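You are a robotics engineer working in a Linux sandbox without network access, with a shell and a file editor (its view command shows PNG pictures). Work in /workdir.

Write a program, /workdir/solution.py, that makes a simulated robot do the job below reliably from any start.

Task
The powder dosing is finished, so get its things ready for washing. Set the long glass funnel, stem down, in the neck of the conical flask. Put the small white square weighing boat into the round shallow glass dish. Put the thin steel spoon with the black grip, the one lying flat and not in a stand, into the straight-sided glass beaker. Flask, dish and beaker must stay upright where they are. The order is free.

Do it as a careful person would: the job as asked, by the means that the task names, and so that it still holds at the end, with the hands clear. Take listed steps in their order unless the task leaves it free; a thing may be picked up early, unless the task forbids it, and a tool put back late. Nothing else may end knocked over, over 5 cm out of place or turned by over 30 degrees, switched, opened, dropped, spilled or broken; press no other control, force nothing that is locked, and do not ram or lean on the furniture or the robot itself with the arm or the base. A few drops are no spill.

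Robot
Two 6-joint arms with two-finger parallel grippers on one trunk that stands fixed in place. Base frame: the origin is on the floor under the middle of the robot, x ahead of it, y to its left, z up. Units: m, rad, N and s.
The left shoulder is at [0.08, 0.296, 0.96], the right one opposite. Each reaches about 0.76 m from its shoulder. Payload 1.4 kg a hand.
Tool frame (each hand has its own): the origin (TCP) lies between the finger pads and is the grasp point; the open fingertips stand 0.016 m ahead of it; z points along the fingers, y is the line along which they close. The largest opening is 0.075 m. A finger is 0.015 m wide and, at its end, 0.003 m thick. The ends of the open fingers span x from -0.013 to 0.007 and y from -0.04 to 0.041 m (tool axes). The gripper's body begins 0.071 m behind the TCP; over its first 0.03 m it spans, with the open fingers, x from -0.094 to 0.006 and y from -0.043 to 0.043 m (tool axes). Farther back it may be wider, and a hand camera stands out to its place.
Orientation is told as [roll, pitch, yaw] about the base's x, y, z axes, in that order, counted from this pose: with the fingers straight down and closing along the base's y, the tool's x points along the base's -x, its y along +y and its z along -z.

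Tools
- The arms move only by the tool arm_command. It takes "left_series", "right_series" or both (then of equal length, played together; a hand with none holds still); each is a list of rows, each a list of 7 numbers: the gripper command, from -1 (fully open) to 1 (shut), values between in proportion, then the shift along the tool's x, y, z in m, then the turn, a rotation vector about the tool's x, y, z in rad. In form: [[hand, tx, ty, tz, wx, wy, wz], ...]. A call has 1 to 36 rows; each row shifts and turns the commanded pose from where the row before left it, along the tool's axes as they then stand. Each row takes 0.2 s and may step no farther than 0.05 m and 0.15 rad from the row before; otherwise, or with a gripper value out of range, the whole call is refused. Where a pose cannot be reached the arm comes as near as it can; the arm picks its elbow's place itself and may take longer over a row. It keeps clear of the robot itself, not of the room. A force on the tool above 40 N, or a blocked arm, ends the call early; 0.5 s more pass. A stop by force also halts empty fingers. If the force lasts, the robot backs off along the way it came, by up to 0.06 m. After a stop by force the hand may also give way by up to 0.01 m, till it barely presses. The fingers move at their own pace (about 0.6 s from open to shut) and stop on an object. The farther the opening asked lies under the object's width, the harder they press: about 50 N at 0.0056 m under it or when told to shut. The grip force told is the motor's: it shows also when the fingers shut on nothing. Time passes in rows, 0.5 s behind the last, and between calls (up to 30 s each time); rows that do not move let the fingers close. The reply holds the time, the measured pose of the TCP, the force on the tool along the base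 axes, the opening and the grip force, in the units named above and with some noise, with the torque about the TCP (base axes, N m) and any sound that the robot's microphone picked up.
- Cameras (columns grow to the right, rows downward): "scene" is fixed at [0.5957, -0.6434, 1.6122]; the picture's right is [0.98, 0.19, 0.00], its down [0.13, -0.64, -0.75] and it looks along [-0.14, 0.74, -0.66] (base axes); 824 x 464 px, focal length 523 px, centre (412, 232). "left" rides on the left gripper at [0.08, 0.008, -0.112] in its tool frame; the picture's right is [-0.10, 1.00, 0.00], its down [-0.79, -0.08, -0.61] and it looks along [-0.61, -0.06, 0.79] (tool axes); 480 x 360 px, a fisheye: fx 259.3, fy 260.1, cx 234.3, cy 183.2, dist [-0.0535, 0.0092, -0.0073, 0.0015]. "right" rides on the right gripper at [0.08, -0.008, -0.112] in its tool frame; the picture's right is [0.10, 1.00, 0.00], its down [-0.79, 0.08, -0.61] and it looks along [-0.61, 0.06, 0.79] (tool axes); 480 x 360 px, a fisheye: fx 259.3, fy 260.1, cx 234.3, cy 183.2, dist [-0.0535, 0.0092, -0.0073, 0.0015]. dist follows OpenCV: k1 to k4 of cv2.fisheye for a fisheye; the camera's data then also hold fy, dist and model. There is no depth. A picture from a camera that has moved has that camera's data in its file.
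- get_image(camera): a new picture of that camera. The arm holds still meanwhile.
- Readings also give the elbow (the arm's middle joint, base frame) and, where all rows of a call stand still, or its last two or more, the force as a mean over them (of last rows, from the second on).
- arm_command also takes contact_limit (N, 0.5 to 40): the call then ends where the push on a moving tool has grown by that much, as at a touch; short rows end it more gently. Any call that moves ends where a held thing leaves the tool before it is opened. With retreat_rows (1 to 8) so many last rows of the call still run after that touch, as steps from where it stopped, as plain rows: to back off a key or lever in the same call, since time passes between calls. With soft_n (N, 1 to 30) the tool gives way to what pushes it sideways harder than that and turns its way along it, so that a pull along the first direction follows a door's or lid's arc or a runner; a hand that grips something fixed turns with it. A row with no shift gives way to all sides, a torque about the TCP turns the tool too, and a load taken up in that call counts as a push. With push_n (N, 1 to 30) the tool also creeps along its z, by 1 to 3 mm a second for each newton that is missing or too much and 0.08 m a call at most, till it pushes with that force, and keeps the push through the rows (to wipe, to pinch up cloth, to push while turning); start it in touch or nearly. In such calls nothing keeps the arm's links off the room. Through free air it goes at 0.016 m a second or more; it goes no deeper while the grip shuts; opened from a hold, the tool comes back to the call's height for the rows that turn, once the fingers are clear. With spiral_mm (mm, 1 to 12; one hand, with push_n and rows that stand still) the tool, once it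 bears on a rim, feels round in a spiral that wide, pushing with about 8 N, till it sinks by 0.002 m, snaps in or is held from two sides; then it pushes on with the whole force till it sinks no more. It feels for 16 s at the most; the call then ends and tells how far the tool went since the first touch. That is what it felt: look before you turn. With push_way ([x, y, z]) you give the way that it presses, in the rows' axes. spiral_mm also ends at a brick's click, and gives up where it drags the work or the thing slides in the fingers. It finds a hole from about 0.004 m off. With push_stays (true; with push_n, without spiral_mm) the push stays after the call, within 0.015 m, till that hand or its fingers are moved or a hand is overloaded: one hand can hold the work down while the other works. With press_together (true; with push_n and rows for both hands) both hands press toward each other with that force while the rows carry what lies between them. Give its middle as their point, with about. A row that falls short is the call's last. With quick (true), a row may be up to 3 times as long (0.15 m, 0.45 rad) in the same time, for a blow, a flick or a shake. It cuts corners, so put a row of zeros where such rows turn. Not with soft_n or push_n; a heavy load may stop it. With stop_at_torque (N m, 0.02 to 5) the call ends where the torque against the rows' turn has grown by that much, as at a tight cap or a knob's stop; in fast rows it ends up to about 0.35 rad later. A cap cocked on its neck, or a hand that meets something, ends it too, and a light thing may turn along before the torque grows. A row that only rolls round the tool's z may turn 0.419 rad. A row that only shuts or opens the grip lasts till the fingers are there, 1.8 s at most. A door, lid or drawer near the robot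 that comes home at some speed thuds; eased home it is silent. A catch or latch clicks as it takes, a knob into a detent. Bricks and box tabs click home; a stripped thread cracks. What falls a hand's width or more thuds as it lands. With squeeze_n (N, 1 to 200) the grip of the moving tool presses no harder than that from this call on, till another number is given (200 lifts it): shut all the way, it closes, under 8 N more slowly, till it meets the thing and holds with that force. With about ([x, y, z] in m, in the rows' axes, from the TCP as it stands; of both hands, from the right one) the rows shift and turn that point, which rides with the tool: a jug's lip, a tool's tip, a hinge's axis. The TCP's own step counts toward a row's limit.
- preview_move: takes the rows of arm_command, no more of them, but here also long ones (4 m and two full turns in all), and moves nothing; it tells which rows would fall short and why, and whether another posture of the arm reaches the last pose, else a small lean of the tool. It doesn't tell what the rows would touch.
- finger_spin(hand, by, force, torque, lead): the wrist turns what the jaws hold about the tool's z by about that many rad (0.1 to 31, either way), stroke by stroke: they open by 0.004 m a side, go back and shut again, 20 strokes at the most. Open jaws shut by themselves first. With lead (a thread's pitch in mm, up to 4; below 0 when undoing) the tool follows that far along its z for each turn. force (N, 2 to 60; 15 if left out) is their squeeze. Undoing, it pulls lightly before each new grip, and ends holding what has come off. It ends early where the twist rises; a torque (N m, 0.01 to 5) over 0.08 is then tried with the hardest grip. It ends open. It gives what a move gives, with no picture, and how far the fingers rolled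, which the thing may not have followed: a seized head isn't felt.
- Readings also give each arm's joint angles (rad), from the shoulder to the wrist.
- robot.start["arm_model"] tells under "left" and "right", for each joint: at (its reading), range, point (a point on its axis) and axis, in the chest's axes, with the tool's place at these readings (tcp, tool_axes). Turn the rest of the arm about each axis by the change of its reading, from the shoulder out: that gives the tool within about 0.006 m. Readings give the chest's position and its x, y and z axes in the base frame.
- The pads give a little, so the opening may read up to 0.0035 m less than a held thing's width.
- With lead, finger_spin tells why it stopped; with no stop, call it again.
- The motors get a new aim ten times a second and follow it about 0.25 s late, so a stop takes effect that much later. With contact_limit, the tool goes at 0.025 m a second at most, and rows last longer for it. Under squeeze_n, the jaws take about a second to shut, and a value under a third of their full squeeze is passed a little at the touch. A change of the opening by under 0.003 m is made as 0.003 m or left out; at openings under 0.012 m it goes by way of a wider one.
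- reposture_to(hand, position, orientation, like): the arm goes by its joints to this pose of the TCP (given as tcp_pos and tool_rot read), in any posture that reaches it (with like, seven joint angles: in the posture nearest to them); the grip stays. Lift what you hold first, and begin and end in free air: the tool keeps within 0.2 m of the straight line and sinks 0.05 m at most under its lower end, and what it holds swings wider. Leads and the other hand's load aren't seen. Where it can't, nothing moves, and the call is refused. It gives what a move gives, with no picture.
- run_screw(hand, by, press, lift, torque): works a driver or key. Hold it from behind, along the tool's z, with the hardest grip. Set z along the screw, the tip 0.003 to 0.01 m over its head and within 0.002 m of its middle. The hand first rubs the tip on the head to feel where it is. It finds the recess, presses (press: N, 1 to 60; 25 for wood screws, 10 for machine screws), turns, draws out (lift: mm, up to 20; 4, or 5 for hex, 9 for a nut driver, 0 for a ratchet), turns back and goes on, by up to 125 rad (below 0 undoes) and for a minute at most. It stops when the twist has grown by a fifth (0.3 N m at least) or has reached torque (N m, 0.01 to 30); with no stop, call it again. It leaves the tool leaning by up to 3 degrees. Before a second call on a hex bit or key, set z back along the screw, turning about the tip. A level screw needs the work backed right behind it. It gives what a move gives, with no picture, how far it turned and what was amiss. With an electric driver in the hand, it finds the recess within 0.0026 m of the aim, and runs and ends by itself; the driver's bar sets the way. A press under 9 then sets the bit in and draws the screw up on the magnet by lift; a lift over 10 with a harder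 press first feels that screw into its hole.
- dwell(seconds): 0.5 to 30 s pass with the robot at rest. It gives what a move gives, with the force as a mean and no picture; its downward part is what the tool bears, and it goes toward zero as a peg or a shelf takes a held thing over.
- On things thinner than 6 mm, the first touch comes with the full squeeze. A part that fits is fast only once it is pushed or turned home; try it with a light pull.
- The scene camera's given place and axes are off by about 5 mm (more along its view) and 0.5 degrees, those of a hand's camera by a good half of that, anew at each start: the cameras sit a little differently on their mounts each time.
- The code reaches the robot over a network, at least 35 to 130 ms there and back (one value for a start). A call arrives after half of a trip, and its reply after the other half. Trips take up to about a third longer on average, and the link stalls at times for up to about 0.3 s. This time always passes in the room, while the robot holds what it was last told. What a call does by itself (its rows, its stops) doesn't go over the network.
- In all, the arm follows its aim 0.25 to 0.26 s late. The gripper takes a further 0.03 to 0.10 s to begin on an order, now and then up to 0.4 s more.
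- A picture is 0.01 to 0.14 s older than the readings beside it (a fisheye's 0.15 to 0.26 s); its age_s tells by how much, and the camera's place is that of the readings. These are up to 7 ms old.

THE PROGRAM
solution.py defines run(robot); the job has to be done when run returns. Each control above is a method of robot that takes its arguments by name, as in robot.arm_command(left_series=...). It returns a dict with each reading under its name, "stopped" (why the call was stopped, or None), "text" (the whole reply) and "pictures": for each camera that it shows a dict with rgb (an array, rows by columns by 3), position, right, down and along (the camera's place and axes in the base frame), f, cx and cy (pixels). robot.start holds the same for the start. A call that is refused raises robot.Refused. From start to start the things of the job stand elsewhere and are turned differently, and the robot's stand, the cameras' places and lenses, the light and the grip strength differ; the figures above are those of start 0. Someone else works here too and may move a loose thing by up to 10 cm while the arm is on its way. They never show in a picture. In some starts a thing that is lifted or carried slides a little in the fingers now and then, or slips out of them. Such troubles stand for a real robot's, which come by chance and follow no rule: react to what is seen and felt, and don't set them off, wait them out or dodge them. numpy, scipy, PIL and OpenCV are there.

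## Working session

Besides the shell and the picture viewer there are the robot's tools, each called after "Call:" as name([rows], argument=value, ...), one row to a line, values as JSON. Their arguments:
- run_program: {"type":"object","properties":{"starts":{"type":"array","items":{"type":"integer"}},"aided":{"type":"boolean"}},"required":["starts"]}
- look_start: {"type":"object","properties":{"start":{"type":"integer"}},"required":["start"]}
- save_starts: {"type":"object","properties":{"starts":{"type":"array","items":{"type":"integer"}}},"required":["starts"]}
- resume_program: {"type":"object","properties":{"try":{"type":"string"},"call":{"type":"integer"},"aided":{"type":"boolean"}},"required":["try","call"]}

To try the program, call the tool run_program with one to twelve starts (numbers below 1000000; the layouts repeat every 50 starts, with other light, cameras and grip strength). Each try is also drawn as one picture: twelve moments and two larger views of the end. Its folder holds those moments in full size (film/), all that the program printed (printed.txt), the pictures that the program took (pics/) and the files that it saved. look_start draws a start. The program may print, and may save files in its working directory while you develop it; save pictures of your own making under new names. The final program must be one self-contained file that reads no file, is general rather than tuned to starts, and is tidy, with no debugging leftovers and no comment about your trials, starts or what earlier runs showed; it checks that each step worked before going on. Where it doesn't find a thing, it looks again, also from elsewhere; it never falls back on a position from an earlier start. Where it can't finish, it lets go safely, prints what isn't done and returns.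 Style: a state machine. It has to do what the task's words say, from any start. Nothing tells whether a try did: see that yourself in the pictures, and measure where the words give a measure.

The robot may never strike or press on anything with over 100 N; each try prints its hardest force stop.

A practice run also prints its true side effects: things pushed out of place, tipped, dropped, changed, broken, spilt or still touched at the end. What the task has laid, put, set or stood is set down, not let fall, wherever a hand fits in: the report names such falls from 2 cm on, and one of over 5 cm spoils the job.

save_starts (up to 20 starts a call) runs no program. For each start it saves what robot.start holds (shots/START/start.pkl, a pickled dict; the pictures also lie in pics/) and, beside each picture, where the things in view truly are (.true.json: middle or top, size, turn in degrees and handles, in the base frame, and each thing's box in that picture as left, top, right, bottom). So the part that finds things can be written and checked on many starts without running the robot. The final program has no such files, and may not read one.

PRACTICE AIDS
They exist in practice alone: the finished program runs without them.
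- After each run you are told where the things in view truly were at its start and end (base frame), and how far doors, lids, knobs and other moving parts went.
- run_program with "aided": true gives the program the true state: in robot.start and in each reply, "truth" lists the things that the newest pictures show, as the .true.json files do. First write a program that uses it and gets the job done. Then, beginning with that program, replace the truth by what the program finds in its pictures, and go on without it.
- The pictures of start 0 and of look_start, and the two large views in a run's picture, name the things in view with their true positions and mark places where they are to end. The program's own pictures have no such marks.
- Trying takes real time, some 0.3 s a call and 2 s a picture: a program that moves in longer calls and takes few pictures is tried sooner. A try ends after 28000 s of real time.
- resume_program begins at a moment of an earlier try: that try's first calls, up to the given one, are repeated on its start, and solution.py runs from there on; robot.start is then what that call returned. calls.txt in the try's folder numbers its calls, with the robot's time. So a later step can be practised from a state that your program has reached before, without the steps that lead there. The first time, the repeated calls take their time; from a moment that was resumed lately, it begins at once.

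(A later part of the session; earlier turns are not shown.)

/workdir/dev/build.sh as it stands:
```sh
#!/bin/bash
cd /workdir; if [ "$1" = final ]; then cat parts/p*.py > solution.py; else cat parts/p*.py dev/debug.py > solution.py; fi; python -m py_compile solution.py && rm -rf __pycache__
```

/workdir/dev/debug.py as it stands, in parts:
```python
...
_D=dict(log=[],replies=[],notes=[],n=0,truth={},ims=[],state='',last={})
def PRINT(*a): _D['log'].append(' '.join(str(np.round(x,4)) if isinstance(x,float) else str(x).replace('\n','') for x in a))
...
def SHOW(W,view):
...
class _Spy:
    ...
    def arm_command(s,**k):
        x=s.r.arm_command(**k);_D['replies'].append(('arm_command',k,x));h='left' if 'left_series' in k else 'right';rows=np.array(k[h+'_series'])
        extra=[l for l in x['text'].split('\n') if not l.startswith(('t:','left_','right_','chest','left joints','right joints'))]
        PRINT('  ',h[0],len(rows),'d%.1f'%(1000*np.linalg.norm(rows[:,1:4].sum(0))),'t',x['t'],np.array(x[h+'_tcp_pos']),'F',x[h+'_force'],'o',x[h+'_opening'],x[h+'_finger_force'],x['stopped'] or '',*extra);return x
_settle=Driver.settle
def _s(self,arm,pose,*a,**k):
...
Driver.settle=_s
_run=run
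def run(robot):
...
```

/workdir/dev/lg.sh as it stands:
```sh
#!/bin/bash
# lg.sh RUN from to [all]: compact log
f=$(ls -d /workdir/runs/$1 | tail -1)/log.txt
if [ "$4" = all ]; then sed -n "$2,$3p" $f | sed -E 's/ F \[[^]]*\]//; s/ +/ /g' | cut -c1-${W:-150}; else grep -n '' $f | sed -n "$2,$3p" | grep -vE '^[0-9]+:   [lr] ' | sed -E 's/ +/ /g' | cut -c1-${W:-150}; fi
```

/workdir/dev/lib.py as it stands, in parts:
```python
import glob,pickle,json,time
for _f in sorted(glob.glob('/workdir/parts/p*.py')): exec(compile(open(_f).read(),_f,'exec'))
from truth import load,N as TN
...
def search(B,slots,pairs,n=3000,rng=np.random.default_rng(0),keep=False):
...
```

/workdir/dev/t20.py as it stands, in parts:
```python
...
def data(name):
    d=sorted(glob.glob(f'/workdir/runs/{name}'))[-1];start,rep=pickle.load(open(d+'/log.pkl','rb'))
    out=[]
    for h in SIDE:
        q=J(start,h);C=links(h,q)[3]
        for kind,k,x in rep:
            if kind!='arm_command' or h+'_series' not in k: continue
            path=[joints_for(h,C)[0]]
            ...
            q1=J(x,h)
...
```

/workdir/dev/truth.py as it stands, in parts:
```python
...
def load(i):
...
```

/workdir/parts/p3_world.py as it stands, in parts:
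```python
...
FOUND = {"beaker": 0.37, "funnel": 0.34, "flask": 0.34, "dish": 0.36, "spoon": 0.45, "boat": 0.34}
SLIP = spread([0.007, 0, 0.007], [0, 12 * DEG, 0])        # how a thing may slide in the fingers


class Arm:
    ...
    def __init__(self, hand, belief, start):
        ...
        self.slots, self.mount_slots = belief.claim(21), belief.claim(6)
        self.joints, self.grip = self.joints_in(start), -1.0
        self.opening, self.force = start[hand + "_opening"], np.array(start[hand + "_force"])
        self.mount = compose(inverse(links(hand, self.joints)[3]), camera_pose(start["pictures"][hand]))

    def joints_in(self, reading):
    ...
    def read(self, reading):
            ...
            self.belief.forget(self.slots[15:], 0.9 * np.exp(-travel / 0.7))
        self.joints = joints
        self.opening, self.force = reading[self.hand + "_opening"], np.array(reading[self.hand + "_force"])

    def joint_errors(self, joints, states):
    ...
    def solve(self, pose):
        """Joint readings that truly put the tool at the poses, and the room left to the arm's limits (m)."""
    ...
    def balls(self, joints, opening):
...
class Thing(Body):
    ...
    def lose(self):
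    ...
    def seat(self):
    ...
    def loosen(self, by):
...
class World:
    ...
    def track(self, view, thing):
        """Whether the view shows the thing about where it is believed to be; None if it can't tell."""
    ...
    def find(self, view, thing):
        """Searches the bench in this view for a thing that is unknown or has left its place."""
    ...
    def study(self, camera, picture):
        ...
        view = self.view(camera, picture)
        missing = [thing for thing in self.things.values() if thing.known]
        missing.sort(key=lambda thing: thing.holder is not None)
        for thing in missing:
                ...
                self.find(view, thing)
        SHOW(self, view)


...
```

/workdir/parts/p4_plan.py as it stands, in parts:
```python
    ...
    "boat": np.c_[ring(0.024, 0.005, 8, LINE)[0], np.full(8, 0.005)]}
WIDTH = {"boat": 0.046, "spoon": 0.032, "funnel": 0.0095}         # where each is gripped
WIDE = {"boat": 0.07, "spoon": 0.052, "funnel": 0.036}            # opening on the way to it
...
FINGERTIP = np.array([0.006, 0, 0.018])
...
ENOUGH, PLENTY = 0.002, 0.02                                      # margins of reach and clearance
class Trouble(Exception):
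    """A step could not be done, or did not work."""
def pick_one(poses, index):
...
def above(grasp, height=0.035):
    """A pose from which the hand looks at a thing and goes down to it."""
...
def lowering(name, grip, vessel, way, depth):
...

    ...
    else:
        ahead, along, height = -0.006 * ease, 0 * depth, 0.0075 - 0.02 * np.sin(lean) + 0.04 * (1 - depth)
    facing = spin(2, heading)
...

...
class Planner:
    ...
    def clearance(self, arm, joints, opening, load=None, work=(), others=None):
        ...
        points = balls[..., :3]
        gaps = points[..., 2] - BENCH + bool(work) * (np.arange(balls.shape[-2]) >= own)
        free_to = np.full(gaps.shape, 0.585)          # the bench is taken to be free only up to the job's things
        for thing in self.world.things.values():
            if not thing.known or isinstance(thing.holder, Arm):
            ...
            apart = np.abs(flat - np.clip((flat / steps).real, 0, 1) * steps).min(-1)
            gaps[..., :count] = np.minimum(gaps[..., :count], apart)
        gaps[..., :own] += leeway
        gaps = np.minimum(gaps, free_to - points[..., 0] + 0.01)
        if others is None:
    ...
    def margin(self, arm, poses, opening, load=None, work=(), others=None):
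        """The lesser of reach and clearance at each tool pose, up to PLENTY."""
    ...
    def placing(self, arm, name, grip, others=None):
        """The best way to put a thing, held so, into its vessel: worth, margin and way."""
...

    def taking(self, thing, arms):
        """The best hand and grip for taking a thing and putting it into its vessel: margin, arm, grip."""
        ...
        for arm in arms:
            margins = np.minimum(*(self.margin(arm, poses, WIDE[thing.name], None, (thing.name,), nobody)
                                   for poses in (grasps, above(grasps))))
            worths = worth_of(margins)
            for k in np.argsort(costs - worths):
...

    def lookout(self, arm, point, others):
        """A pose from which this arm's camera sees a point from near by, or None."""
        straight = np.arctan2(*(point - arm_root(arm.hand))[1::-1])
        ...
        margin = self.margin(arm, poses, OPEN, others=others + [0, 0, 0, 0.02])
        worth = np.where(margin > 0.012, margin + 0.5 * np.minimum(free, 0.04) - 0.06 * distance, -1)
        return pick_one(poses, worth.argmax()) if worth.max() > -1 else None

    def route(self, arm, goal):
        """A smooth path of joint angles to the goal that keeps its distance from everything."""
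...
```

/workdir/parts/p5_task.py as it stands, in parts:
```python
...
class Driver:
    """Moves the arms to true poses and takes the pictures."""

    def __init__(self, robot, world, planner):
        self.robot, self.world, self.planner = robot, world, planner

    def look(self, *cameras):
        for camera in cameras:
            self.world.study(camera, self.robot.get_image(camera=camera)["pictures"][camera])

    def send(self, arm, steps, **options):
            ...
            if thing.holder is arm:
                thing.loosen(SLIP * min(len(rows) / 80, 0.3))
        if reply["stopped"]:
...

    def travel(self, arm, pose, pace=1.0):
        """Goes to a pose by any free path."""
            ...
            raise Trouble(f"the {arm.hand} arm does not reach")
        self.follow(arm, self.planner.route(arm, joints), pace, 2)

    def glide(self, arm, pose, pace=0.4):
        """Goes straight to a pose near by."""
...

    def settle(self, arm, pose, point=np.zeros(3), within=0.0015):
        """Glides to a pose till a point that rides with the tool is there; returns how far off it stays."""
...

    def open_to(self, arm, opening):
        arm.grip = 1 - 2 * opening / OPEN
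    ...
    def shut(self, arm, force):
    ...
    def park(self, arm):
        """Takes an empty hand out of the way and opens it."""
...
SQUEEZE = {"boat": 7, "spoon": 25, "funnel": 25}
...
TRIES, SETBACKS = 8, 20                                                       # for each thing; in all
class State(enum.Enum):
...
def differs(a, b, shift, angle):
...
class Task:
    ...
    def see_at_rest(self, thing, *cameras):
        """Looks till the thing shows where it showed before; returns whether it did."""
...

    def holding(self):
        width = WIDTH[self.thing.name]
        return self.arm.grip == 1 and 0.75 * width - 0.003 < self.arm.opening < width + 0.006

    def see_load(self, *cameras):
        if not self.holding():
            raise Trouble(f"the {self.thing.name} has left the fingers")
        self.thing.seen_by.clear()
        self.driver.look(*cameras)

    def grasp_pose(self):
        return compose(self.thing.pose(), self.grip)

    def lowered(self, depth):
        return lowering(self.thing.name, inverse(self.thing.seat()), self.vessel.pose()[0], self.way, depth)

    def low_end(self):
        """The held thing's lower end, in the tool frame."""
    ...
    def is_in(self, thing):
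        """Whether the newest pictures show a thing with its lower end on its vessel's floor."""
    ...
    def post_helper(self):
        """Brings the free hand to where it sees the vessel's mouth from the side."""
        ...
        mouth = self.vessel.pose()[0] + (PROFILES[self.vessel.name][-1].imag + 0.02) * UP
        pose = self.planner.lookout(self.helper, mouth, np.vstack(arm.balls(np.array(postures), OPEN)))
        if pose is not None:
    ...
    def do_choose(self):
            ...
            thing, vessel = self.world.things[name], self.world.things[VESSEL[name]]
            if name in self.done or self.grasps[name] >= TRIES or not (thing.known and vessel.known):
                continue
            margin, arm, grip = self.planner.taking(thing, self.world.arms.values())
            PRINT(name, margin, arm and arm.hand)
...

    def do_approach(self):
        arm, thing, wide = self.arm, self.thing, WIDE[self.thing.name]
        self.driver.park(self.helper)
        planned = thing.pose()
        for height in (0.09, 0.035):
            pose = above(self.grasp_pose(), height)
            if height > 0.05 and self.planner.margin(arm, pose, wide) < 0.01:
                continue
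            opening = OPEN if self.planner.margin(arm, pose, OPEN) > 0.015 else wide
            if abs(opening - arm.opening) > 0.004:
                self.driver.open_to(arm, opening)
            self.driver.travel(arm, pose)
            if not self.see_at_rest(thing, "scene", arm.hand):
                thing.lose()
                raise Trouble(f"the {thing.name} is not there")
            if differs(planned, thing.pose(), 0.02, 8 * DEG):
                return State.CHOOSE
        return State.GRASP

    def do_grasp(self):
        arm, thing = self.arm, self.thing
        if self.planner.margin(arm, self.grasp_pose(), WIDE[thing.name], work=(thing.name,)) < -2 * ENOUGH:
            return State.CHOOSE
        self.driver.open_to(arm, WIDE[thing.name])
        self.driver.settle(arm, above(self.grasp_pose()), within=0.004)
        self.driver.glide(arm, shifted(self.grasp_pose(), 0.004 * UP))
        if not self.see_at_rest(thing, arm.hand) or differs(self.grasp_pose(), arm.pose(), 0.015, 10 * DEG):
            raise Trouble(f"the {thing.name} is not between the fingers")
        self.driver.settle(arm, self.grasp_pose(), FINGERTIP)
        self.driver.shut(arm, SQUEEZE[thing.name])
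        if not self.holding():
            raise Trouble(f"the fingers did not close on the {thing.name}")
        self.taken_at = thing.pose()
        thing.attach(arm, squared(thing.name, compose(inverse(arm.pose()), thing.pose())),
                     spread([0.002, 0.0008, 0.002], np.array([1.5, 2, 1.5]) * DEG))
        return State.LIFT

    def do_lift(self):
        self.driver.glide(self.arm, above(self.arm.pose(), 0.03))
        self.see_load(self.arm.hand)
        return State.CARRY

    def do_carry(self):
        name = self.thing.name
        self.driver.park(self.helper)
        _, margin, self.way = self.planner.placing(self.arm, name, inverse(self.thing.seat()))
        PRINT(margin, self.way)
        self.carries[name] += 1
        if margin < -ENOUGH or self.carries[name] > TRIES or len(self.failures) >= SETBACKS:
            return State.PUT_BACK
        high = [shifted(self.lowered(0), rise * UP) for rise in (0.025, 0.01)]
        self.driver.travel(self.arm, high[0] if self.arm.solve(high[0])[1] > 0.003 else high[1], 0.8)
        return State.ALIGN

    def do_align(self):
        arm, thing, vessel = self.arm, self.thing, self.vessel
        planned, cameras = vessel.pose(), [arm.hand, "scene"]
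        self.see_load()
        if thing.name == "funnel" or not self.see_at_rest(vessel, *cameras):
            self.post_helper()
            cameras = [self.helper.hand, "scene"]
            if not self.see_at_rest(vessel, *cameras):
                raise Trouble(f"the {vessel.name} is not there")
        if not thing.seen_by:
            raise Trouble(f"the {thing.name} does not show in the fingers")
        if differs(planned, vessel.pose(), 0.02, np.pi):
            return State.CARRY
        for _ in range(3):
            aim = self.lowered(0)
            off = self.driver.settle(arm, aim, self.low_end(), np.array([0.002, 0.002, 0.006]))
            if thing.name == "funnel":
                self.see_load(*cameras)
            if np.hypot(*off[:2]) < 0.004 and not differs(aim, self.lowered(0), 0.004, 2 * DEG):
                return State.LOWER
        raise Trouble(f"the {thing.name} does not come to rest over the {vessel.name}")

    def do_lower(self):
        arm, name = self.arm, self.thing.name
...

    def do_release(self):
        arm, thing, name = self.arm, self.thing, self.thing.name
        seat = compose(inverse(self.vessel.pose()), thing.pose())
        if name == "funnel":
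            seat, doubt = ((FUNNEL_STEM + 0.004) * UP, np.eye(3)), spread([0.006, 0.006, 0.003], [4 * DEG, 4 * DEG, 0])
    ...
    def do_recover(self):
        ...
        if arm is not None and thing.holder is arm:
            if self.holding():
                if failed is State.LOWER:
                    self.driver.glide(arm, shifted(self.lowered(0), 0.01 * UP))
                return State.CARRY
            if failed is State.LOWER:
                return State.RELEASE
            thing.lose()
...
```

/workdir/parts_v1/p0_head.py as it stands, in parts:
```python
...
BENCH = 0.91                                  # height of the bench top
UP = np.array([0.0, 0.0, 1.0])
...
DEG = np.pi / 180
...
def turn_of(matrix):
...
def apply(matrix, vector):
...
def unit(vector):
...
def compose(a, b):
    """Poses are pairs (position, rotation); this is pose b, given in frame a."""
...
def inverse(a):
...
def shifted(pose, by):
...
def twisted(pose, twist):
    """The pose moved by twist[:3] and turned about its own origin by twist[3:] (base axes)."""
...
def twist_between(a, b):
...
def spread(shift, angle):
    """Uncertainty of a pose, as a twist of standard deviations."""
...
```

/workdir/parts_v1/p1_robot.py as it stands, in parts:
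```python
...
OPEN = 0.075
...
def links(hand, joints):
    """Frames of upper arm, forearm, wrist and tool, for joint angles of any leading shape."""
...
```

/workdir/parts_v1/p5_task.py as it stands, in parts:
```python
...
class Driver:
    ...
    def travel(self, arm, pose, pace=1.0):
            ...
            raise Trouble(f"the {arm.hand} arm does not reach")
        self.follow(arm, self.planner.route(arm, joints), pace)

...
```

```bash
cd /workdir && cat > dev/ed.py <<'E'
def sub(f,a,b):
    f='/workdir/parts/'+{0:'p0_head',1:'p1_robot',2:'p2_vision',3:'p3_world',4:'p4_plan',5:'p5_task'}[f]+'.py'
    s=open(f).read(); assert s.count(a)==1,(f,a,s.count(a)); open(f,'w').write(s.replace(a,b))
def between(f,a,b,new):
    f='/workdir/parts/'+{0:'p0_head',1:'p1_robot',2:'p2_vision',3:'p3_world',4:'p4_plan',5:'p5_task'}[f]+'.py'
    s=open(f).read(); assert s.count(a)==1,(f,a,s.count(a)); i=s.index(a);j=s.index(b,i+1); open(f,'w').write(s[:i]+new+s[j:])
E
cd dev && python - <<'E'
from ed import *
sub(3,'''SLIP = spread([0.007, 0, 0.007], [0, 12 * DEG, 0])        # how a thing may slide in the fingers
''','''SLIP = {"boat": spread([0.001, 0, 0.001], [0, 3 * DEG, 0]),         # how each may slide in the fingers
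        "spoon": spread([0.005, 0, 0.005], [0, 14 * DEG, 0]), "funnel": spread([0.007, 0, 0.004], [0, 12 * DEG, 0])}
''')
sub(3,'''        self.joints, self.grip = self.joints_in(start), -1.0
        self.opening, self.force = start[hand + "_opening"], np.array(start[hand + "_force"])
''','''        self.joints = self.aim = self.joints_in(start)        # as read; as last commanded
        self.opening, self.grip = start[hand + "_opening"], -1.0
''')
sub(3,'''        self.joints = joints
        self.opening, self.force = reading[self.hand + "_opening"], np.array(reading[self.hand + "_force"])
''','''        self.joints, self.opening = joints, reading[self.hand + "_opening"]
''')
between(3,'''        missing = [thing for thing in self.things.values() if thing.known]
''','''        SHOW(self, view)''','''        own = self.arms.get(camera, False)            # a hand's camera can't tell how its load has slid
        missing = [thing for thing in self.things.values() if thing.known and thing.holder is not own]
        missing.sort(key=lambda thing: thing.holder is not None)
        for thing in missing:
            thing.seen_by.discard(camera)
            thing.loosen(spread(0.0004, 0.2 * DEG))
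        for _ in range(2):
            missing = [thing for thing in missing if self.track(view, thing) is False]
        for thing in self.things.values():
            if thing in missing and isinstance(thing.holder, Arm):
                thing.loosen(SLIP[thing.name])
                self.track(view, thing)
            elif not thing.known or thing in missing and thing.holder is None:
                self.find(view, thing)
''')
# planner
sub(4,'''        gaps = points[..., 2] - BENCH + bool(work) * (np.arange(balls.shape[-2]) >= own)
''','''        gaps = points[..., 2] - BENCH + bool(work) * (np.arange(balls.shape[-2]) >= own)
        gaps[..., :own] += leeway
''')
sub(4,'''            gaps[..., :count] = np.minimum(gaps[..., :count], apart)
        gaps[..., :own] += leeway
''','''            gaps[..., :count] = np.minimum(gaps[..., :count], apart + (leeway if count else 0))
''')
sub(4,'''    def taking(self, thing, arms):''','''    def grasping(self, arm, name, grasps, others=None):
        """The margin of grasps on the way down and while the fingers close."""
        stages = [(above(grasps), WIDE[name])] + [(grasps, opening) for opening in np.linspace(WIDE[name], WIDTH[name], 3)]
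        return np.min([self.margin(arm, poses, opening, None, (name,), others) for poses, opening in stages], 0)

    def taking(self, thing, arms):''')
sub(4,'''            margins = np.minimum(*(self.margin(arm, poses, WIDE[thing.name], None, (thing.name,), nobody)
                                   for poses in (grasps, above(grasps))))
''','''            margins = self.grasping(arm, thing.name, grasps, nobody)
''')
sub(4,'''    def lookout(self, arm, point, others):
        """A pose from which this arm's camera sees a point from near by, or None."""''','''    def lookout(self, arm, point, along, others):
        """A pose from which this arm's camera sees a point from near by, if possible along a given line; or None."""''')
sub(4,'''        worth = np.where(margin > 0.012, margin + 0.5 * np.minimum(free, 0.04) - 0.06 * distance, -1)
''','''        worth = margin + 0.5 * np.minimum(free, 0.04) - 0.06 * distance + 0.015 * np.abs(unit(point - eye) @ along)
        worth = np.where(margin > 0.012, worth, -1)
''')
sub(4,'''WIDTH = {"boat": 0.046, "spoon": 0.032,''','''WIDTH = {"boat": 0.045, "spoon": 0.032,''')
sub(4,'+ 0.04 * (1 - depth)','+ 0.03 * (1 - depth)')
# driver
sub(5,'''    """Moves the arms to true poses and takes the pictures."""
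''','''    """Moves the arms to true poses and takes the pictures."""

    LAG = np.array([0.17, 0.55, 0.4, 0.4, 0.25, 0.25]) * DEG      # how far friction keeps each joint behind its aim
''')
between(5,'''                thing.loosen(SLIP * min''','''    def travel(''','''                thing.loosen(SLIP[thing.name] * min(len(rows) / 60, 0.5))
        if reply["stopped"]:
            arm.aim = arm.joints
            raise Trouble(f"the {arm.hand} arm stopped: {reply['stopped']}")

    def follow(self, arm, path, pace=1.0, rest=2):
        """Runs along a path of joint angles, easing in and out and leading by the joints' lag."""
        def steps_along(joints):
            poses = links(arm.hand, np.array(joints))[3]
            shift, axes = compose(inverse(pick_one(poses, slice(-1))), pick_one(poses, slice(1, None)))
            return np.hstack([shift, turn_of(axes)])

        effort = np.linalg.norm(steps_along(path).reshape(-1, 2, 3), axis=-1) / [0.028, 0.085]
        progress = np.r_[0, np.cumsum(effort.max(1) + 1e-9)]
        share = np.linspace(0, 1, int(1.3 * progress[-1] / pace) + 2)
        times = (share - 0.6 * np.sin(2 * np.pi * share) / (2 * np.pi)) * progress[-1]
        path = np.stack([np.interp(times, progress, angles) for angles in path.T], -1)
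        aims, lead = [arm.aim], arm.aim - path[0]
        for joints, move in zip(path[1:], np.diff(path, axis=0)):
            most = self.LAG + np.maximum(np.abs(lead) - self.LAG, 0) * np.exp(-np.abs(move) / (10 * DEG))
            lead = np.clip(lead + move, -most, most)
            aims.append(joints + lead)
        aims += aims[-1:] * rest
        for first in range(0, len(aims) - 1, 36):
            self.send(arm, steps_along(aims[first:first + 37]))
            arm.aim = aims[:first + 37][-1]

''')
sub(5,'self.planner.route(arm, joints), pace, 2)','self.planner.route(arm, joints), pace)')
between(5,'''    def holding(self):''','''    def grasp_pose(''','''    def holding(self):
        return self.arm.grip == 1 and self.arm.opening > 0.6 * WIDTH[self.thing.name]

    def check_hold(self):
        if not self.holding():
            raise Trouble(f"the {self.thing.name} has left the fingers")

    def see_load(self):
        """Looks at the held thing and its vessel; returns whether both show."""
        self.check_hold()
        self.thing.seen_by.clear()
        if self.thing.name == "boat":
            return self.see_at_rest(self.vessel, self.arm.hand, "scene")
        return self.see_at_rest(self.vessel, self.helper.hand, "scene") and bool(self.thing.seen_by)

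''')
sub(5,'''        pose = self.planner.lookout(self.helper, mouth, np.vstack(''','''        pose = self.planner.lookout(self.helper, mouth, last[1][:, 1], np.vstack(''')
between(5,'''    def do_approach(self):''','''        self.taken_at = thing.pose()''','''    def do_approach(self):
        arm, thing, wide = self.arm, self.thing, WIDE[self.thing.name]
        self.driver.park(self.helper)
        planned = thing.pose()
        for height in (0.09, 0.035):
            pose = above(self.grasp_pose(), height)
            if height > 0.05 and self.planner.margin(arm, pose, wide) < 0.01:
                continue
            if height < 0.05 or self.planner.margin(arm, pose, OPEN) < 0.015:
                self.driver.open_to(arm, wide)
            self.driver.travel(arm, pose)
            if not self.see_at_rest(thing, "scene", arm.hand):
                thing.lose()
                raise Trouble(f"the {thing.name} is not there")
            if differs(planned, thing.pose(), 0.02, 8 * DEG):
                return State.CHOOSE
        return State.GRASP

    def do_grasp(self):
        arm, thing = self.arm, self.thing
        if self.planner.grasping(arm, thing.name, self.grasp_pose()) < -2 * ENOUGH:
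            return State.CHOOSE
        for share in (0.5, 0.1):
            planned = self.grasp_pose()
            self.driver.glide(arm, twisted(planned, share * twist_between(planned, above(planned))))
            if not self.see_at_rest(thing, arm.hand) or differs(planned, self.grasp_pose(), 0.01, 8 * DEG):
                raise Trouble(f"the {thing.name} is not between the fingers")
        self.driver.settle(arm, self.grasp_pose(), FINGERTIP)
        self.driver.shut(arm, SQUEEZE[thing.name])
        if not self.holding() or arm.opening > WIDTH[thing.name] + 0.002:
            raise Trouble(f"the fingers did not close on the {thing.name} as planned")
''')
between(5,'''    def do_lift(self):''','''    def do_release(''','''    def do_lift(self):
        self.driver.glide(self.arm, above(self.arm.pose(), 0.02))
        self.check_hold()
        return State.CARRY

    def do_carry(self):
        name = self.thing.name
        self.driver.park(self.helper)
        _, margin, self.way = self.planner.placing(self.arm, name, inverse(self.thing.seat()))
        PRINT(margin, self.way)
        self.carries[name] += 1
        if margin < -ENOUGH or self.carries[name] > TRIES or len(self.failures) >= SETBACKS:
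            return State.PUT_BACK
        pose = shifted(self.lowered(0), 0.025 * UP)
        if name == "boat" or self.arm.solve(pose)[1] < 0.003:
            pose = shifted(self.lowered(0), 0.01 * UP)
        self.driver.travel(self.arm, pose, 0.8)
        return State.ALIGN

    def do_align(self):
        arm, thing, vessel = self.arm, self.thing, self.vessel
        planned = self.lowered(0)
        if thing.name != "boat":
            self.post_helper()
        for _ in range(5):
            if not self.see_load():
                raise Trouble(f"the {thing.name} and the {vessel.name} do not both show")
            aim = self.lowered(0)
            if differs(planned, aim, 0.03, 8 * DEG):
                return State.CARRY
            off = self.driver.miss(arm, aim, self.low_end())
            if np.hypot(*off[:2]) < 0.004 and abs(off[2]) < 0.015 and not differs(aim, arm.pose(), 0.02, 3 * DEG):
                return State.LOWER
            self.driver.settle(arm, aim, self.low_end(), np.array([0.002, 0.002, 0.006]))
        raise Trouble(f"the {thing.name} does not come to rest over the {vessel.name}")

    def do_lower(self):
        arm, name = self.arm, self.thing.name
        for depth in {"boat": (0.75,), "spoon": (0.4, 0.85), "funnel": (0.2, 0.55, 0.9)}[name]:
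            self.driver.glide(arm, self.lowered(depth))
            self.check_hold()
            self.driver.look(arm.hand if name == "boat" else self.helper.hand)
        self.driver.settle(arm, self.lowered(1), self.low_end(), np.array([0.002, 0.002, 0.003]))
        return State.RELEASE

''')
between(5,'''    def settle(''','''    def open_to(''','''    def miss(self, arm, pose, point):
        """How far a point that rides with the tool is from where this pose would put it."""
        return apply(arm.pose()[1] - pose[1], point) + arm.pose()[0] - pose[0]

    def settle(self, arm, pose, point=np.zeros(3), within=0.0015):
        """Glides to a pose, and again while a point that rides with the tool is not there."""
        for _ in range(3):
            askew = np.linalg.norm(twist_between(arm.pose(), pose)[3:])
            if np.linalg.norm(self.miss(arm, pose, point) / within) > 1 or askew > 1.5 * DEG:
                self.glide(arm, pose)

''')
sub(5,'''        seat = compose(inverse(self.vessel.pose()), thing.pose())
''','''        seat = compose(inverse(self.vessel.pose()), compose(self.lowered(1), thing.seat()))
''')
sub(5,'''            if self.holding():
                if failed is State.LOWER:
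                    self.driver.glide(arm, shifted(self.lowered(0), 0.01 * UP))
                return State.CARRY
            if failed is State.LOWER:
''','''            self.driver.shut(arm, SQUEEZE[thing.name])
            if self.holding():
                if failed is State.LOWER:
                    self.driver.glide(arm, shifted(self.lowered(0), 0.01 * UP))
                return State.CARRY
            if failed in (State.ALIGN, State.LOWER):
''')
sub(5,'''            if name in self.done or self.grasps[name] >= TRIES or not (thing.known and vessel.known):
                continue
''','''            if thing.known and vessel.known and self.is_in(thing):
                self.done.add(name)
            if name in self.done or self.grasps[name] >= TRIES or not (thing.known and vessel.known):
                continue
''')
s=open('debug.py').read()
a=s.index('_settle=');b=s.index('_run=run')
s=s[:a]+'''_settle,_glide=Driver.settle,Driver.glide
def _s(self,arm,pose,point=np.zeros(3),*a,**k):
    _settle(self,arm,pose,point,*a,**k);PRINT('   settled',(1000*self.miss(arm,pose,point)).round(1))
def _g(self,arm,pose,*a,**k):
    _glide(self,arm,pose,*a,**k);_D['log'][-1]+=' miss '+str((twist_between(pose,arm.pose())*spread(1000,1/DEG)).round(1))
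Driver.settle,Driver.glide=_s,_g
'''+s[b:]
s=s.replace("'t',x['t'],np.array(x[h+'_tcp_pos']),'F',x[h+'_force'],","'t',x['t'],")
open('debug.py','w').write(s)
E
./build.sh; cat > sm.py <<'E'
"""summary of runs: python sm.py PREFIX"""
import sys,glob,re,numpy as np
for d in sorted(glob.glob(f'/workdir/runs/{sys.argv[1]}*'),key=lambda d:int(d.split('start')[1])):
    L=open(d+'/log.txt').read().split('\n');out=[];st=''
    for l in L:
        if l.startswith('=='): st=l.split()[1]; 
        m=re.search(r'(spo|fun|boa) tip\[(.*?)\] err\[(.*?)\] tilt (\S+)',l)
        if m and st=='ALIGN': last=m
        if l.startswith('== LOWER'):
            try: out.append(f"{last[1]} tip{[int(float(x)) for x in last[2].split()]} err{[int(float(x)) for x in last[3].split()]} {last[4]}".replace(', ',','))
            except Exception: pass
    print(d.split('/')[-1][4:],' | '.join(out),'| T',sum(l.startswith('TROUBLE') for l in L),'C',sum(l.startswith('== CARRY') for l in L))
E
```

```text
(no output)
```

Call:
run_program(starts=[0,2,5,9,13,17], aided=true)

```text
start 0: the program ran to its end; ended at 170 s after 100 calls; force stops 0; side effects: none; picture: runs/007_start0/film.png
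truly, at the start (base frame, m): glass funnel middle [0.545, 0.1, 0.934], turned 180.0 degrees; conical flask middle [0.707, -0.013, 0.982], turned 78.0 degrees; white weighing boat middle [0.462, 0.361, 0.915], turned 11.0 degrees; petri dish middle [0.53, 0.272, 0.917], turned -176.0 degrees; powder spoon middle [0.51, -0.1, 0.924], turned -179.0 degrees; lab beaker middle [0.586, -0.249, 0.957], turned 84.0 degrees; balance power key middle [0.727, 0.345, 0.959], slid to -0.0 (shut 0.0, open 0.002)
truly, at the end (base frame, m): glass funnel middle [0.709, -0.011, 1.029], turned 158.0 degrees; conical flask middle [0.707, -0.014, 0.982], turned 78.0 degrees; white weighing boat middle [0.524, 0.283, 0.922], turned -22.0 degrees; petri dish middle [0.53, 0.272, 0.917], turned -176.0 degrees; powder spoon middle [0.57, -0.099, 0.972], turned 5.0 degrees; lab beaker middle [0.586, -0.249, 0.957], turned 84.0 degrees; balance front door middle [0.692, 0.52, 1.099], slid to 0.0 (shut 0.0, open 0.16)
truly, parts that move: balance power key slides from 0 (shut) to 2 (open) mm: -0 at the start, -0 to -0 on the way, -0 at the end; balance front door slides from 0 (shut) to 160 (open) mm: 0 at the start, 0 to 0 on the way, 0 at the end; balance tare key slides from 0 (shut) to 2 (open) mm: -0 at the start, -0 to -0 on the way, -0 at the end; balance calibrate key slides from 0 (shut) to 2 (open) mm: -0 at the start, -0 to -0 on the way, -0 at the end; weighing pan slides from 0 (shut) to 3 (open) mm: 0 at the start, 0 to 0 on the way, 0 at the end; balance print key slides from 0 (shut) to 2 (open) mm: -0 at the start, -0 to -0 on the way, -0 at the end; balance far door slides from 0 (shut) to 160 (open) mm: 0 at the start, 0 to 0 on the way, 0 at the end; acrylic cabinet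 door turns from 0 (shut) to 100 (open) degrees: 0 at the start, 0 to 0 on the way, 0 at the end
Could not lower it in: the left arm stopped: stopped in row 5 (left hand): the held thing left the tool; the commanded pose is now the measured one
Could not lift it and see how it sits in the fingers: the right arm stopped: stopped in row 7 (right hand): the held thing left the tool; the commanded pose is now the measured one
The boat is in the dish.
The spoon is NOT in the beaker.
The funnel is in the flask.

start 2: the program ran to its end; ended at 625 s after 185 calls; force stops 0; side effects: none; picture: runs/007_start2/film.png
truly, at the start (base frame, m): glass funnel middle [0.495, 0.05, 0.934], turned 180.0 degrees; conical flask middle [0.692, 0.004, 0.982], turned 153.0 degrees; white weighing boat middle [0.46, 0.15, 0.915], turned 159.0 degrees; petri dish middle [0.538, 0.296, 0.917], turned -113.0 degrees; powder spoon middle [0.46, -0.15, 0.924], turned -179.0 degrees; lab beaker middle [0.587, -0.273, 0.957], turned 167.0 degrees; balance power key middle [0.677, 0.295, 0.959], slid to -0.0 (shut 0.0, open 0.002); balance front door middle [0.642, 0.47, 1.099], slid to 0.0 (shut 0.0, open 0.16)
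truly, at the end (base frame, m): glass funnel middle [0.691, 0.003, 1.029], turned 153.0 degrees; conical flask middle [0.691, 0.004, 0.982], turned 152.0 degrees; white weighing boat middle [0.541, 0.296, 0.919], turned 180.0 degrees; petri dish middle [0.538, 0.296, 0.917], turned -113.0 degrees; powder spoon middle [0.584, -0.269, 0.971], turned -159.0 degrees; lab beaker middle [0.587, -0.273, 0.957], turned 167.0 degrees; balance front door middle [0.642, 0.47, 1.099], slid to 0.0 (shut 0.0, open 0.16); acrylic cabinet door middle [0.708, -0.332, 1.163], turned to 0.0 degrees (shut 0.0, open 100.0)
truly, parts that move: balance power key slides from 0 (shut) to 2 (open) mm: -0 at the start, -0 to -0 on the way, -0 at the end; balance front door slides from 0 (shut) to 160 (open) mm: 0 at the start, 0 to 0 on the way, 0 at the end; acrylic cabinet door turns from 0 (shut) to 100 (open) degrees: 0 at the start, 0 to 0 on the way, 0 at the end; weighing pan slides from 0 (shut) to 3 (open) mm: 0 at the start, 0 to 0 on the way, 0 at the end; balance tare key slides from 0 (shut) to 2 (open) mm: -0 at the start, -0 to -0 on the way, -0 at the end; balance calibrate key slides from 0 (shut) to 2 (open) mm: -0 at the start, -0 to -0 on the way, -0 at the end; balance far door slides from 0 (shut) to 160 (open) mm: 0 at the start, 0 to 0 on the way, 0 at the end; lower acrylic tray slides from 0 (shut) to 170 (open) mm: 0 at the start, 0 to 0 on the way, 0 at the end
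Could not line it up with the vessel's mouth: the spoon and the beaker do not both show
Could not line it up with the vessel's mouth: the spoon and the beaker do not both show
Could not park the hands and check the whole job: the funnel no longer shows in the flask
The boat is in the dish.
The spoon is in the beaker.
The funnel is NOT in the flask.

start 5: the program ran to its end; ended at 258 s after 136 calls; force stops 0; side effects: none; picture: runs/007_start5/film.png
truly, at the start (base frame, m): glass funnel middle [0.545, 0.0, 0.934], turned 180.0 degrees; conical flask middle [0.734, -0.078, 0.982], turned 175.0 degrees; white weighing boat middle [0.443, 0.298, 0.915], turned 75.0 degrees; petri dish middle [0.589, 0.157, 0.917], turned -68.0 degrees; powder spoon middle [0.51, -0.2, 0.924], turned -179.0 degrees; lab beaker middle [0.621, -0.314, 0.957], turned -29.0 degrees; balance power key middle [0.727, 0.245, 0.959], slid to -0.0 (shut 0.0, open 0.002)
truly, at the end (base frame, m): glass funnel middle [0.734, -0.078, 1.029], turned 153.0 degrees; conical flask middle [0.734, -0.079, 0.982], turned 175.0 degrees; white weighing boat middle [0.385, 0.093, 0.915], turned 34.0 degrees; petri dish middle [0.589, 0.157, 0.917], turned -68.0 degrees; powder spoon middle [0.618, -0.32, 0.972], turned 137.0 degrees; lab beaker middle [0.621, -0.314, 0.957], turned -29.0 degrees; balance front door middle [0.692, 0.42, 1.099], slid to 0.0 (shut 0.0, open 0.16)
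truly, parts that move: balance power key slides from 0 (shut) to 2 (open) mm: -0 at the start, -0 to -0 on the way, -0 at the end; balance front door slides from 0 (shut) to 160 (open) mm: 0 at the start, 0 to 0 on the way, 0 at the end; weighing pan slides from 0 (shut) to 3 (open) mm: 0 at the start, 0 to 0 on the way, 0 at the end; acrylic cabinet door turns from 0 (shut) to 100 (open) degrees: 0 at the start, 0 to 0 on the way, 0 at the end; lower acrylic tray slides from 0 (shut) to 170 (open) mm: 0 at the start, 0 to 0 on the way, 0 at the end; middle acrylic tray slides from 0 (shut) to 170 (open) mm: 0 at the start, 0 to 0 on the way, 0 at the end; top acrylic tray slides from 0 (shut) to 170 (open) mm: 0 at the start, 0 to 0 on the way, 0 at the end; balance tare key slides from 0 (shut) to 2 (open) mm: -0 at the start, -0 to -0 on the way, -0 at the end
Could not bring it over its vessel: the left arm stopped: stopped in row 15 (left hand): the held thing left the tool; the commanded pose is now the measured one
The boat is NOT in the dish.
The spoon is in the beaker.
The funnel is in the flask.

start 9: the program ran to its end; ended at 281 s after 157 calls; force stops 0; side effects: none; picture: runs/007_start9/film.png
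truly, at the start (base frame, m): glass funnel middle [0.495, -0.05, 0.934], turned 180.0 degrees; conical flask middle [0.519, -0.162, 0.982], turned -112.0 degrees; white weighing boat middle [0.531, 0.244, 0.915], turned 82.0 degrees; petri dish middle [0.456, 0.059, 0.917], turned -176.0 degrees; powder spoon middle [0.46, -0.25, 0.924], turned -179.0 degrees; lab beaker middle [0.497, -0.342, 0.957], turned 35.0 degrees; balance front door middle [0.642, 0.37, 1.099], slid to 0.0 (shut 0.0, open 0.16); balance power key middle [0.677, 0.195, 0.959], slid to -0.0 (shut 0.0, open 0.002); analytical balance cord middle [0.578, 0.602, 0.919]; balance tare key middle [0.717, 0.195, 0.959], slid to -0.0 (shut 0.0, open 0.002); analytical balance middle [0.737, 0.342, 1.072], turned -90.0 degrees; glass vial middle [0.737, 0.378, 1.034], turned -90.0 degrees; weighing pan middle [0.737, 0.379, 0.998], slid to 0.0 (shut 0.0, open 0.003)
truly, at the end (base frame, m): glass funnel middle [0.519, -0.164, 1.029], turned 164.0 degrees; conical flask middle [0.519, -0.162, 0.982], turned -113.0 degrees; white weighing boat middle [0.455, 0.059, 0.919], turned 61.0 degrees; petri dish middle [0.456, 0.059, 0.917], turned -177.0 degrees; powder spoon middle [0.496, -0.346, 0.972], turned 173.0 degrees; lab beaker middle [0.497, -0.342, 0.957], turned 35.0 degrees; balance front door middle [0.642, 0.37, 1.099], slid to 0.0 (shut 0.0, open 0.16); balance power key middle [0.677, 0.195, 0.959], slid to -0.0 (shut 0.0, open 0.002); acrylic cabinet door middle [0.708, -0.432, 1.163], turned to 0.0 degrees (shut 0.0, open 100.0)
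truly, parts that move: balance front door slides from 0 (shut) to 160 (open) mm: 0 at the start, 0 to 0 on the way, 0 at the end; balance power key slides from 0 (shut) to 2 (open) mm: -0 at the start, -0 to -0 on the way, -0 at the end; balance tare key slides from 0 (shut) to 2 (open) mm: -0 at the start, -0 to -0 on the way, -0 at the end; weighing pan slides from 0 (shut) to 3 (open) mm: 0 at the start, 0 to 0 on the way, 0 at the end; acrylic cabinet door turns from 0 (shut) to 100 (open) degrees: 0 at the start, 0 to 0 on the way, 0 at the end; balance calibrate key slides from 0 (shut) to 2 (open) mm: -0 at the start, -0 to -0 on the way, -0 at the end; balance print key slides from 0 (shut) to 2 (open) mm: -0 at the start, -0 to -0 on the way, -0 at the end; balance far door slides from 0 (shut) to 160 (open) mm: 0 at the start, 0 to 0 on the way, 0 at the end
Could not lift it and see how it sits in the fingers: the right arm stopped: stopped in row 7 (right hand): the held thing left the tool; the commanded pose is now the measured one
Could not lift it and see how it sits in the fingers: the right arm stopped: stopped in row 6 (right hand): the held thing left the tool; the commanded pose is now the measured one
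The boat is in the dish.
The spoon is in the beaker.
The funnel is in the flask.

start 13: the program ran to its end; ended at 213 s after 126 calls; force stops 0; side effects: none; picture: runs/007_start13/film.png
truly, at the start (base frame, m): glass funnel middle [0.545, 0.0, 0.934], turned 180.0 degrees; conical flask middle [0.682, -0.214, 0.982], turned -166.0 degrees; white weighing boat middle [0.437, 0.317, 0.915], turned -138.0 degrees; petri dish middle [0.699, 0.136, 0.917], turned -88.0 degrees; powder spoon middle [0.51, -0.2, 0.924], turned -179.0 degrees; lab beaker middle [0.591, -0.336, 0.957], turned 161.0 degrees; balance power key middle [0.727, 0.245, 0.959], slid to -0.0 (shut 0.0, open 0.002)
truly, at the end (base frame, m): glass funnel middle [0.682, -0.215, 1.029], turned 128.0 degrees; conical flask middle [0.682, -0.216, 0.982], turned -164.0 degrees; white weighing boat middle [0.695, 0.134, 0.919], turned -106.0 degrees; petri dish middle [0.699, 0.136, 0.917], turned -88.0 degrees; powder spoon middle [0.586, -0.335, 0.972], turned -179.0 degrees; lab beaker middle [0.59, -0.336, 0.957], turned 161.0 degrees; balance front door middle [0.692, 0.42, 1.099], slid to 0.0 (shut 0.0, open 0.16)
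truly, parts that move: balance power key slides from 0 (shut) to 2 (open) mm: -0 at the start, -0 to -0 on the way, -0 at the end; balance front door slides from 0 (shut) to 160 (open) mm: 0 at the start, 0 to 0 on the way, 0 at the end; balance tare key slides from 0 (shut) to 2 (open) mm: -0 at the start, -0 to -0 on the way, -0 at the end; weighing pan slides from 0 (shut) to 3 (open) mm: 0 at the start, 0 to 0 on the way, 0 at the end; balance calibrate key slides from 0 (shut) to 2 (open) mm: -0 at the start, -0 to -0 on the way, -0 at the end; balance print key slides from 0 (shut) to 2 (open) mm: -0 at the start, -0 to -0 on the way, -0 at the end; acrylic cabinet door turns from 0 (shut) to 100 (open) degrees: 0 at the start, 0 to 0 on the way, 0 at the end; lower acrylic tray slides from 0 (shut) to 170 (open) mm: 0 at the start, 0 to 0 on the way, 0 at the end
The boat is in the dish.
The spoon is in the beaker.
The funnel is in the flask.

start 17: the program ran to its end; ended at 227 s after 125 calls; force stops 0; side effects: none; picture: runs/007_start17/film.png
truly, at the start (base frame, m): glass funnel middle [0.545, 0.0, 0.934], turned 180.0 degrees; conical flask middle [0.605, -0.117, 0.982], turned 107.0 degrees; white weighing boat middle [0.603, 0.264, 0.915], turned 63.0 degrees; petri dish middle [0.469, 0.116, 0.917], turned -176.0 degrees; powder spoon middle [0.51, -0.2, 0.924], turned -179.0 degrees; lab beaker middle [0.549, -0.329, 0.957], turned 34.0 degrees; balance power key middle [0.727, 0.245, 0.959], slid to -0.0 (shut 0.0, open 0.002)
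truly, at the end (base frame, m): glass funnel middle [0.612, -0.161, 1.029], turned 160.0 degrees; conical flask middle [0.612, -0.161, 0.982], turned 133.0 degrees; white weighing boat middle [0.471, 0.115, 0.919], turned 67.0 degrees; petri dish middle [0.469, 0.116, 0.917], turned -176.0 degrees; powder spoon middle [0.548, -0.329, 0.972], turned -175.0 degrees; lab beaker middle [0.549, -0.329, 0.957], turned 34.0 degrees; balance front door middle [0.692, 0.42, 1.099], slid to 0.0 (shut 0.0, open 0.16)
truly, parts that move: balance power key slides from 0 (shut) to 2 (open) mm: -0 at the start, -0 to -0 on the way, -0 at the end; balance front door slides from 0 (shut) to 160 (open) mm: 0 at the start, 0 to 0 on the way, 0 at the end; weighing pan slides from 0 (shut) to 3 (open) mm: 0 at the start, 0 to 0 on the way, 0 at the end; balance far door slides from 0 (shut) to 160 (open) mm: 0 at the start, 0 to 0 on the way, 0 at the end; acrylic cabinet door turns from 0 (shut) to 100 (open) degrees: 0 at the start, 0 to 0 on the way, 0 at the end; lower acrylic tray slides from 0 (shut) to 170 (open) mm: 0 at the start, 0 to 0 on the way, 0 at the end; middle acrylic tray slides from 0 (shut) to 170 (open) mm: 0 at the start, 0 to 0 on the way, 0 at the end; top acrylic tray slides from 0 (shut) to 170 (open) mm: 0 at the start, 0 to 0 on the way, 0 at the end
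The boat is in the dish.
The spoon is in the beaker.
The funnel is in the flask.
```

```bash
cd /workdir/dev && python sm.py 007; F='s/(bea|fla|dis|fun) -?[0-9.]+(\([0-9.]+\))? //g'; W=140 ./lg.sh 007_start0 14 80 all | sed -E "$F" | grep -v scene; echo; grep -n -B9 -A1 'stopped in' ../runs/007_start9/log.txt | sed -E "s/ +/ /g; $F" | cut -c1-130
```

```text
start0 boa tip[4,1,45] err[-6,0,2] 1/1 | fun tip[-4,3,154] err[4,-2,-1] 1/4 | T 2 C 2
start2 boa tip[4,-2,35] err[-3,1,0] 1/1 | spo tip[-8,5,115] err[9,-4,-3] 16/18 | fun tip[-7,-3,165] err[7,4,-5] 0/2 | T 3 C 7
start5 spo tip[7,-10,132] err[-5,7,-2] 21/18 | fun tip[-2,2,163] err[3,-3,-3] 0/1 | T 1 C 3
start9 boa tip[2,-1,46] err[0,0,-1] 1/0 | spo tip[2,-1,107] err[-2,1,7] 22/22 | fun tip[1,-1,157] err[-1,1,-4] 0/0 | T 2 C 3
start13 boa tip[-6,1,40] err[-2,1,-1] 5/5 | spo tip[-2,4,115] err[1,-2,-4] 23/22 | fun tip[-2,4,160] err[1,-1,-3] 0/1 | T 0 C 3
start17 boa tip[0,-3,48] err[-2,1,-3] 1/1 | spo tip[3,-4,115] err[-5,3,1] 23/21 | fun tip[-17,8,160] err[17,-6,-2] 5/5 | T 0 C 4
 l 11 d176.5 t 17.9 o 0.0749 0.0 
v5 left boa 0.64 |
 l 2 d0.0 t 20.1 o 0.07 0.1 
 l 5 d62.1 t 21.7 o 0.07 0.0 
v7 left boa 0.59 |
== GRASP call 14
 l 7 d30.7 t 24.6 o 0.07 0.1 miss [-0.2 0.5 4.1 0. -0.5 0. ]
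v8 left boa 0.55 |
 l 7 d28.3 t 26.9 o 0.07 0.0 miss [-0.2 0.4 -1.1 0.1 0.1 -0. ]
v9 left boa 0.45 |
 l 4 d6.0 t 28.8 o 0.07 0.2 miss [-0.9 0. -0.5 0.1 0.1 0.2]
 settled [-0.9 0.1 -0.5]
 l 8 d0.0 t 32.7 o 0.0451 6.5 
== LIFT call 20
 l 9 d52.9 t 35.1 o 0.0451 6.2 miss [-0.2 0.1 -1.2 -0.1 0.4 0. ]
== CARRY call 21
0.02 [-0.0621 0. 0. ]
 l 10 d125.5 t 37.6 o 0.0451 6.5 
== ALIGN call 22
v10 left | boa tip[ 4. 1. 45.] err[-2. 0. 2.] tilt 0/1
== LOWER call 24
 l 7 d35.1 t 40.7 o 0.029 0.2 stopped in row 5 (left hand): the held thing left the tool; the commanded pose is now the measured one stopped
TROUBLE the left arm stopped: stopped in row 5 (left hand): the held thing left the tool; the commanded pose is now the measured one
== RECOVER call 25
 l 8 d0.0 t 42.9 o 0.0 10.3 
== RELEASE call 26
 l 2 d0.0 t 44.2 o 0.0536 0.1 
 l 11 d68.4 t 46.9 o 0.0536 0.0 miss [-1.7 0.2 -3.4 0. 0.6 -0. ]
== CHECK call 28
v12 left boa 0.25 |
v14 right spo 0.57 boa 0.13 boa 0.13 |
{'left'} [-0.0036 0.014 0.004 ]
== CHOOSE call 31
spoon 0.0082 right
== APPROACH call 31
 l 14 d244.2 t 52.2 o 0.0536 0.0 
 l 2 d0.0 t 53.4 o 0.0745 0.0 
 r 2 d0.0 t 54.5 o 0.0522 0.0 
 r 20 d351.4 t 59.1 o 0.0522 0.2 
v16 right spo 0.54(0.8) |
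== GRASP call 37
 r 8 d47.0 t 62.4 o 0.0522 0.1 miss [ -4.4 -0.5 -22.4 -0.7 2.3 -0.2]
v17 right spo 0.54 |
 r 5 d9.9 t 64.4 o 0.0522 0.0 miss [-0.6 -0.2 -5.7 -0.3 0.5 -0. ]
v18 right spo 0.53(0.9) |
 r 4 d3.2 t 66.1 o 0.0522 0.1 miss [-2.6 0.6 -4.2 0.3 0.4 0.3]
 r 4 d2.3 t 67.5 o 0.0522 0.0 miss [-2.5 -1.3 -1.9 0.1 0.4 0. ]
 r 4 d2.5 t 68.8 o 0.0522 0.0 miss [ 1.1 0.3 4.8 0.1 -0.7 -0.1]
 settled [1.3 0.4 4.8]
 r 8 d0.0 t 71.8 o 0.0315 24.5 
== LIFT call 45
 r 9 d50.2 t 73.8 o 0.0091 0.0 stopped in row 7 (right hand): the held thing left the tool; the commanded pose is now the measured one stopp
TROUBLE the right arm stopped: stopped in row 7 (right hand): the held thing left the tool; the commanded pose is now the measured one
== RECOVER call 46
 r 8 d0.0 t 76.0 o 0.0014 25.8 
 r 2 d0.0 t 77.3 o 0.0522 0.1 
 r 10 d58.0 t 79.9 o 0.0522 0.0 miss [-0.4 0.1 -0.1 0.1 -0.1 0.1]
 r 18 d318.2 t 84.0 o 0.0522 0.0 
 r 2 d0.0 t 85.2 o 0.0749 0.1 
== SURVEY call 51
v20 left spo 0.39 boa 0.36 |

113-v37 right boa 0.64 |
114- r 6 d23.9 t 139.2 o 0.0353 0.1 miss [-1.6 0.2 -3.6 0. 0.5 0.3]
115-v38 right boa 0.61 |
116- r 4 d4.9 t 141.2 o 0.0353 0.1 miss [-0.7 0.1 -1.6 0. 0.4 0.3]
117- r 4 d4.1 t 142.7 o 0.0353 0.0 miss [ 0.5 0.8 -3. 0.2 0.1 0.3]
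118- r 4 d6.4 t 144.1 o 0.0353 0.1 miss [-0.6 1. -3.6 -0.4 0.1 0.1]
119- settled [-0.6 0.9 -3.6]
120- r 8 d0.0 t 147.5 o 0.0112 22.3 
121-== LIFT call 83
122: r 9 d45.8 t 149.9 o 0.0 0.4 stopped in row 7 (right hand): the held thing left the tool; the commanded pose is now the measur
123:TROUBLE the right arm stopped: stopped in row 7 (right hand): the held thing left the tool; the commanded pose is now the meas
124-== RECOVER call 84
--
141-== GRASP call 96
142- r 7 d33.9 t 174.8 o 0.036 0.1 miss [-0.2 -0.3 -9.1 -0.4 0.9 -0.1]
143-v44 right boa 0.63 |
144- r 5 d11.8 t 177.0 o 0.036 0.0 miss [-1.3 -0. -1.4 0.1 0.3 0.1]
145-v45 right boa 0.54 |
146- r 4 d6.1 t 178.9 o 0.036 0.0 miss [-0.1 -0.8 -0.9 -0. 0.1 0.1]
147- settled [-0.1 -0.8 -0.9]
148- r 8 d0.0 t 182.5 o 0.0088 32.2 
149-== LIFT call 102
150: r 9 d46.9 t 184.7 o 0.0 25.7 stopped in row 6 (right hand): the held thing left the tool; the commanded pose is now the measu
151:TROUBLE the right arm stopped: stopped in row 6 (right hand): the held thing left the tool; the commanded pose is now the meas
152-== RECOVER call 103
```

```bash
cd /workdir/dev && cat > t22.py <<'E'
from t20 import *
for n in sys.argv[1:]:
    d=f'/workdir/runs/{n}';start,rep=pickle.load(open(d+'/log.pkl','rb'))
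    out=[]
    for i,((k0,a0,x0),(k1,a1,x1)) in enumerate(zip(rep,rep[1:])):
        if k0=='arm_command':
            h='left' if 'left_series' in a0 else 'right'
            if k1=='get_image' and i<12 and n==sys.argv[1]: print(sorted(x1),x1['text'][:300]) if not out else None
            if h+'_tcp_pos' in x1 and (k1=='get_image' or h+'_series' not in a1): out.append((i,len(a0[h+'_series']),round(1000*np.linalg.norm(np.subtract(x1[h+'_tcp_pos'],x0[h+'_tcp_pos'])),1)))
    print(n,[o for o in out if o[2]>1.0],len(out))
E
python t22.py 007_start0 007_start9 007_start17
```

```text
007_start0 [] 4
007_start9 [] 6
007_start17 [] 8
```

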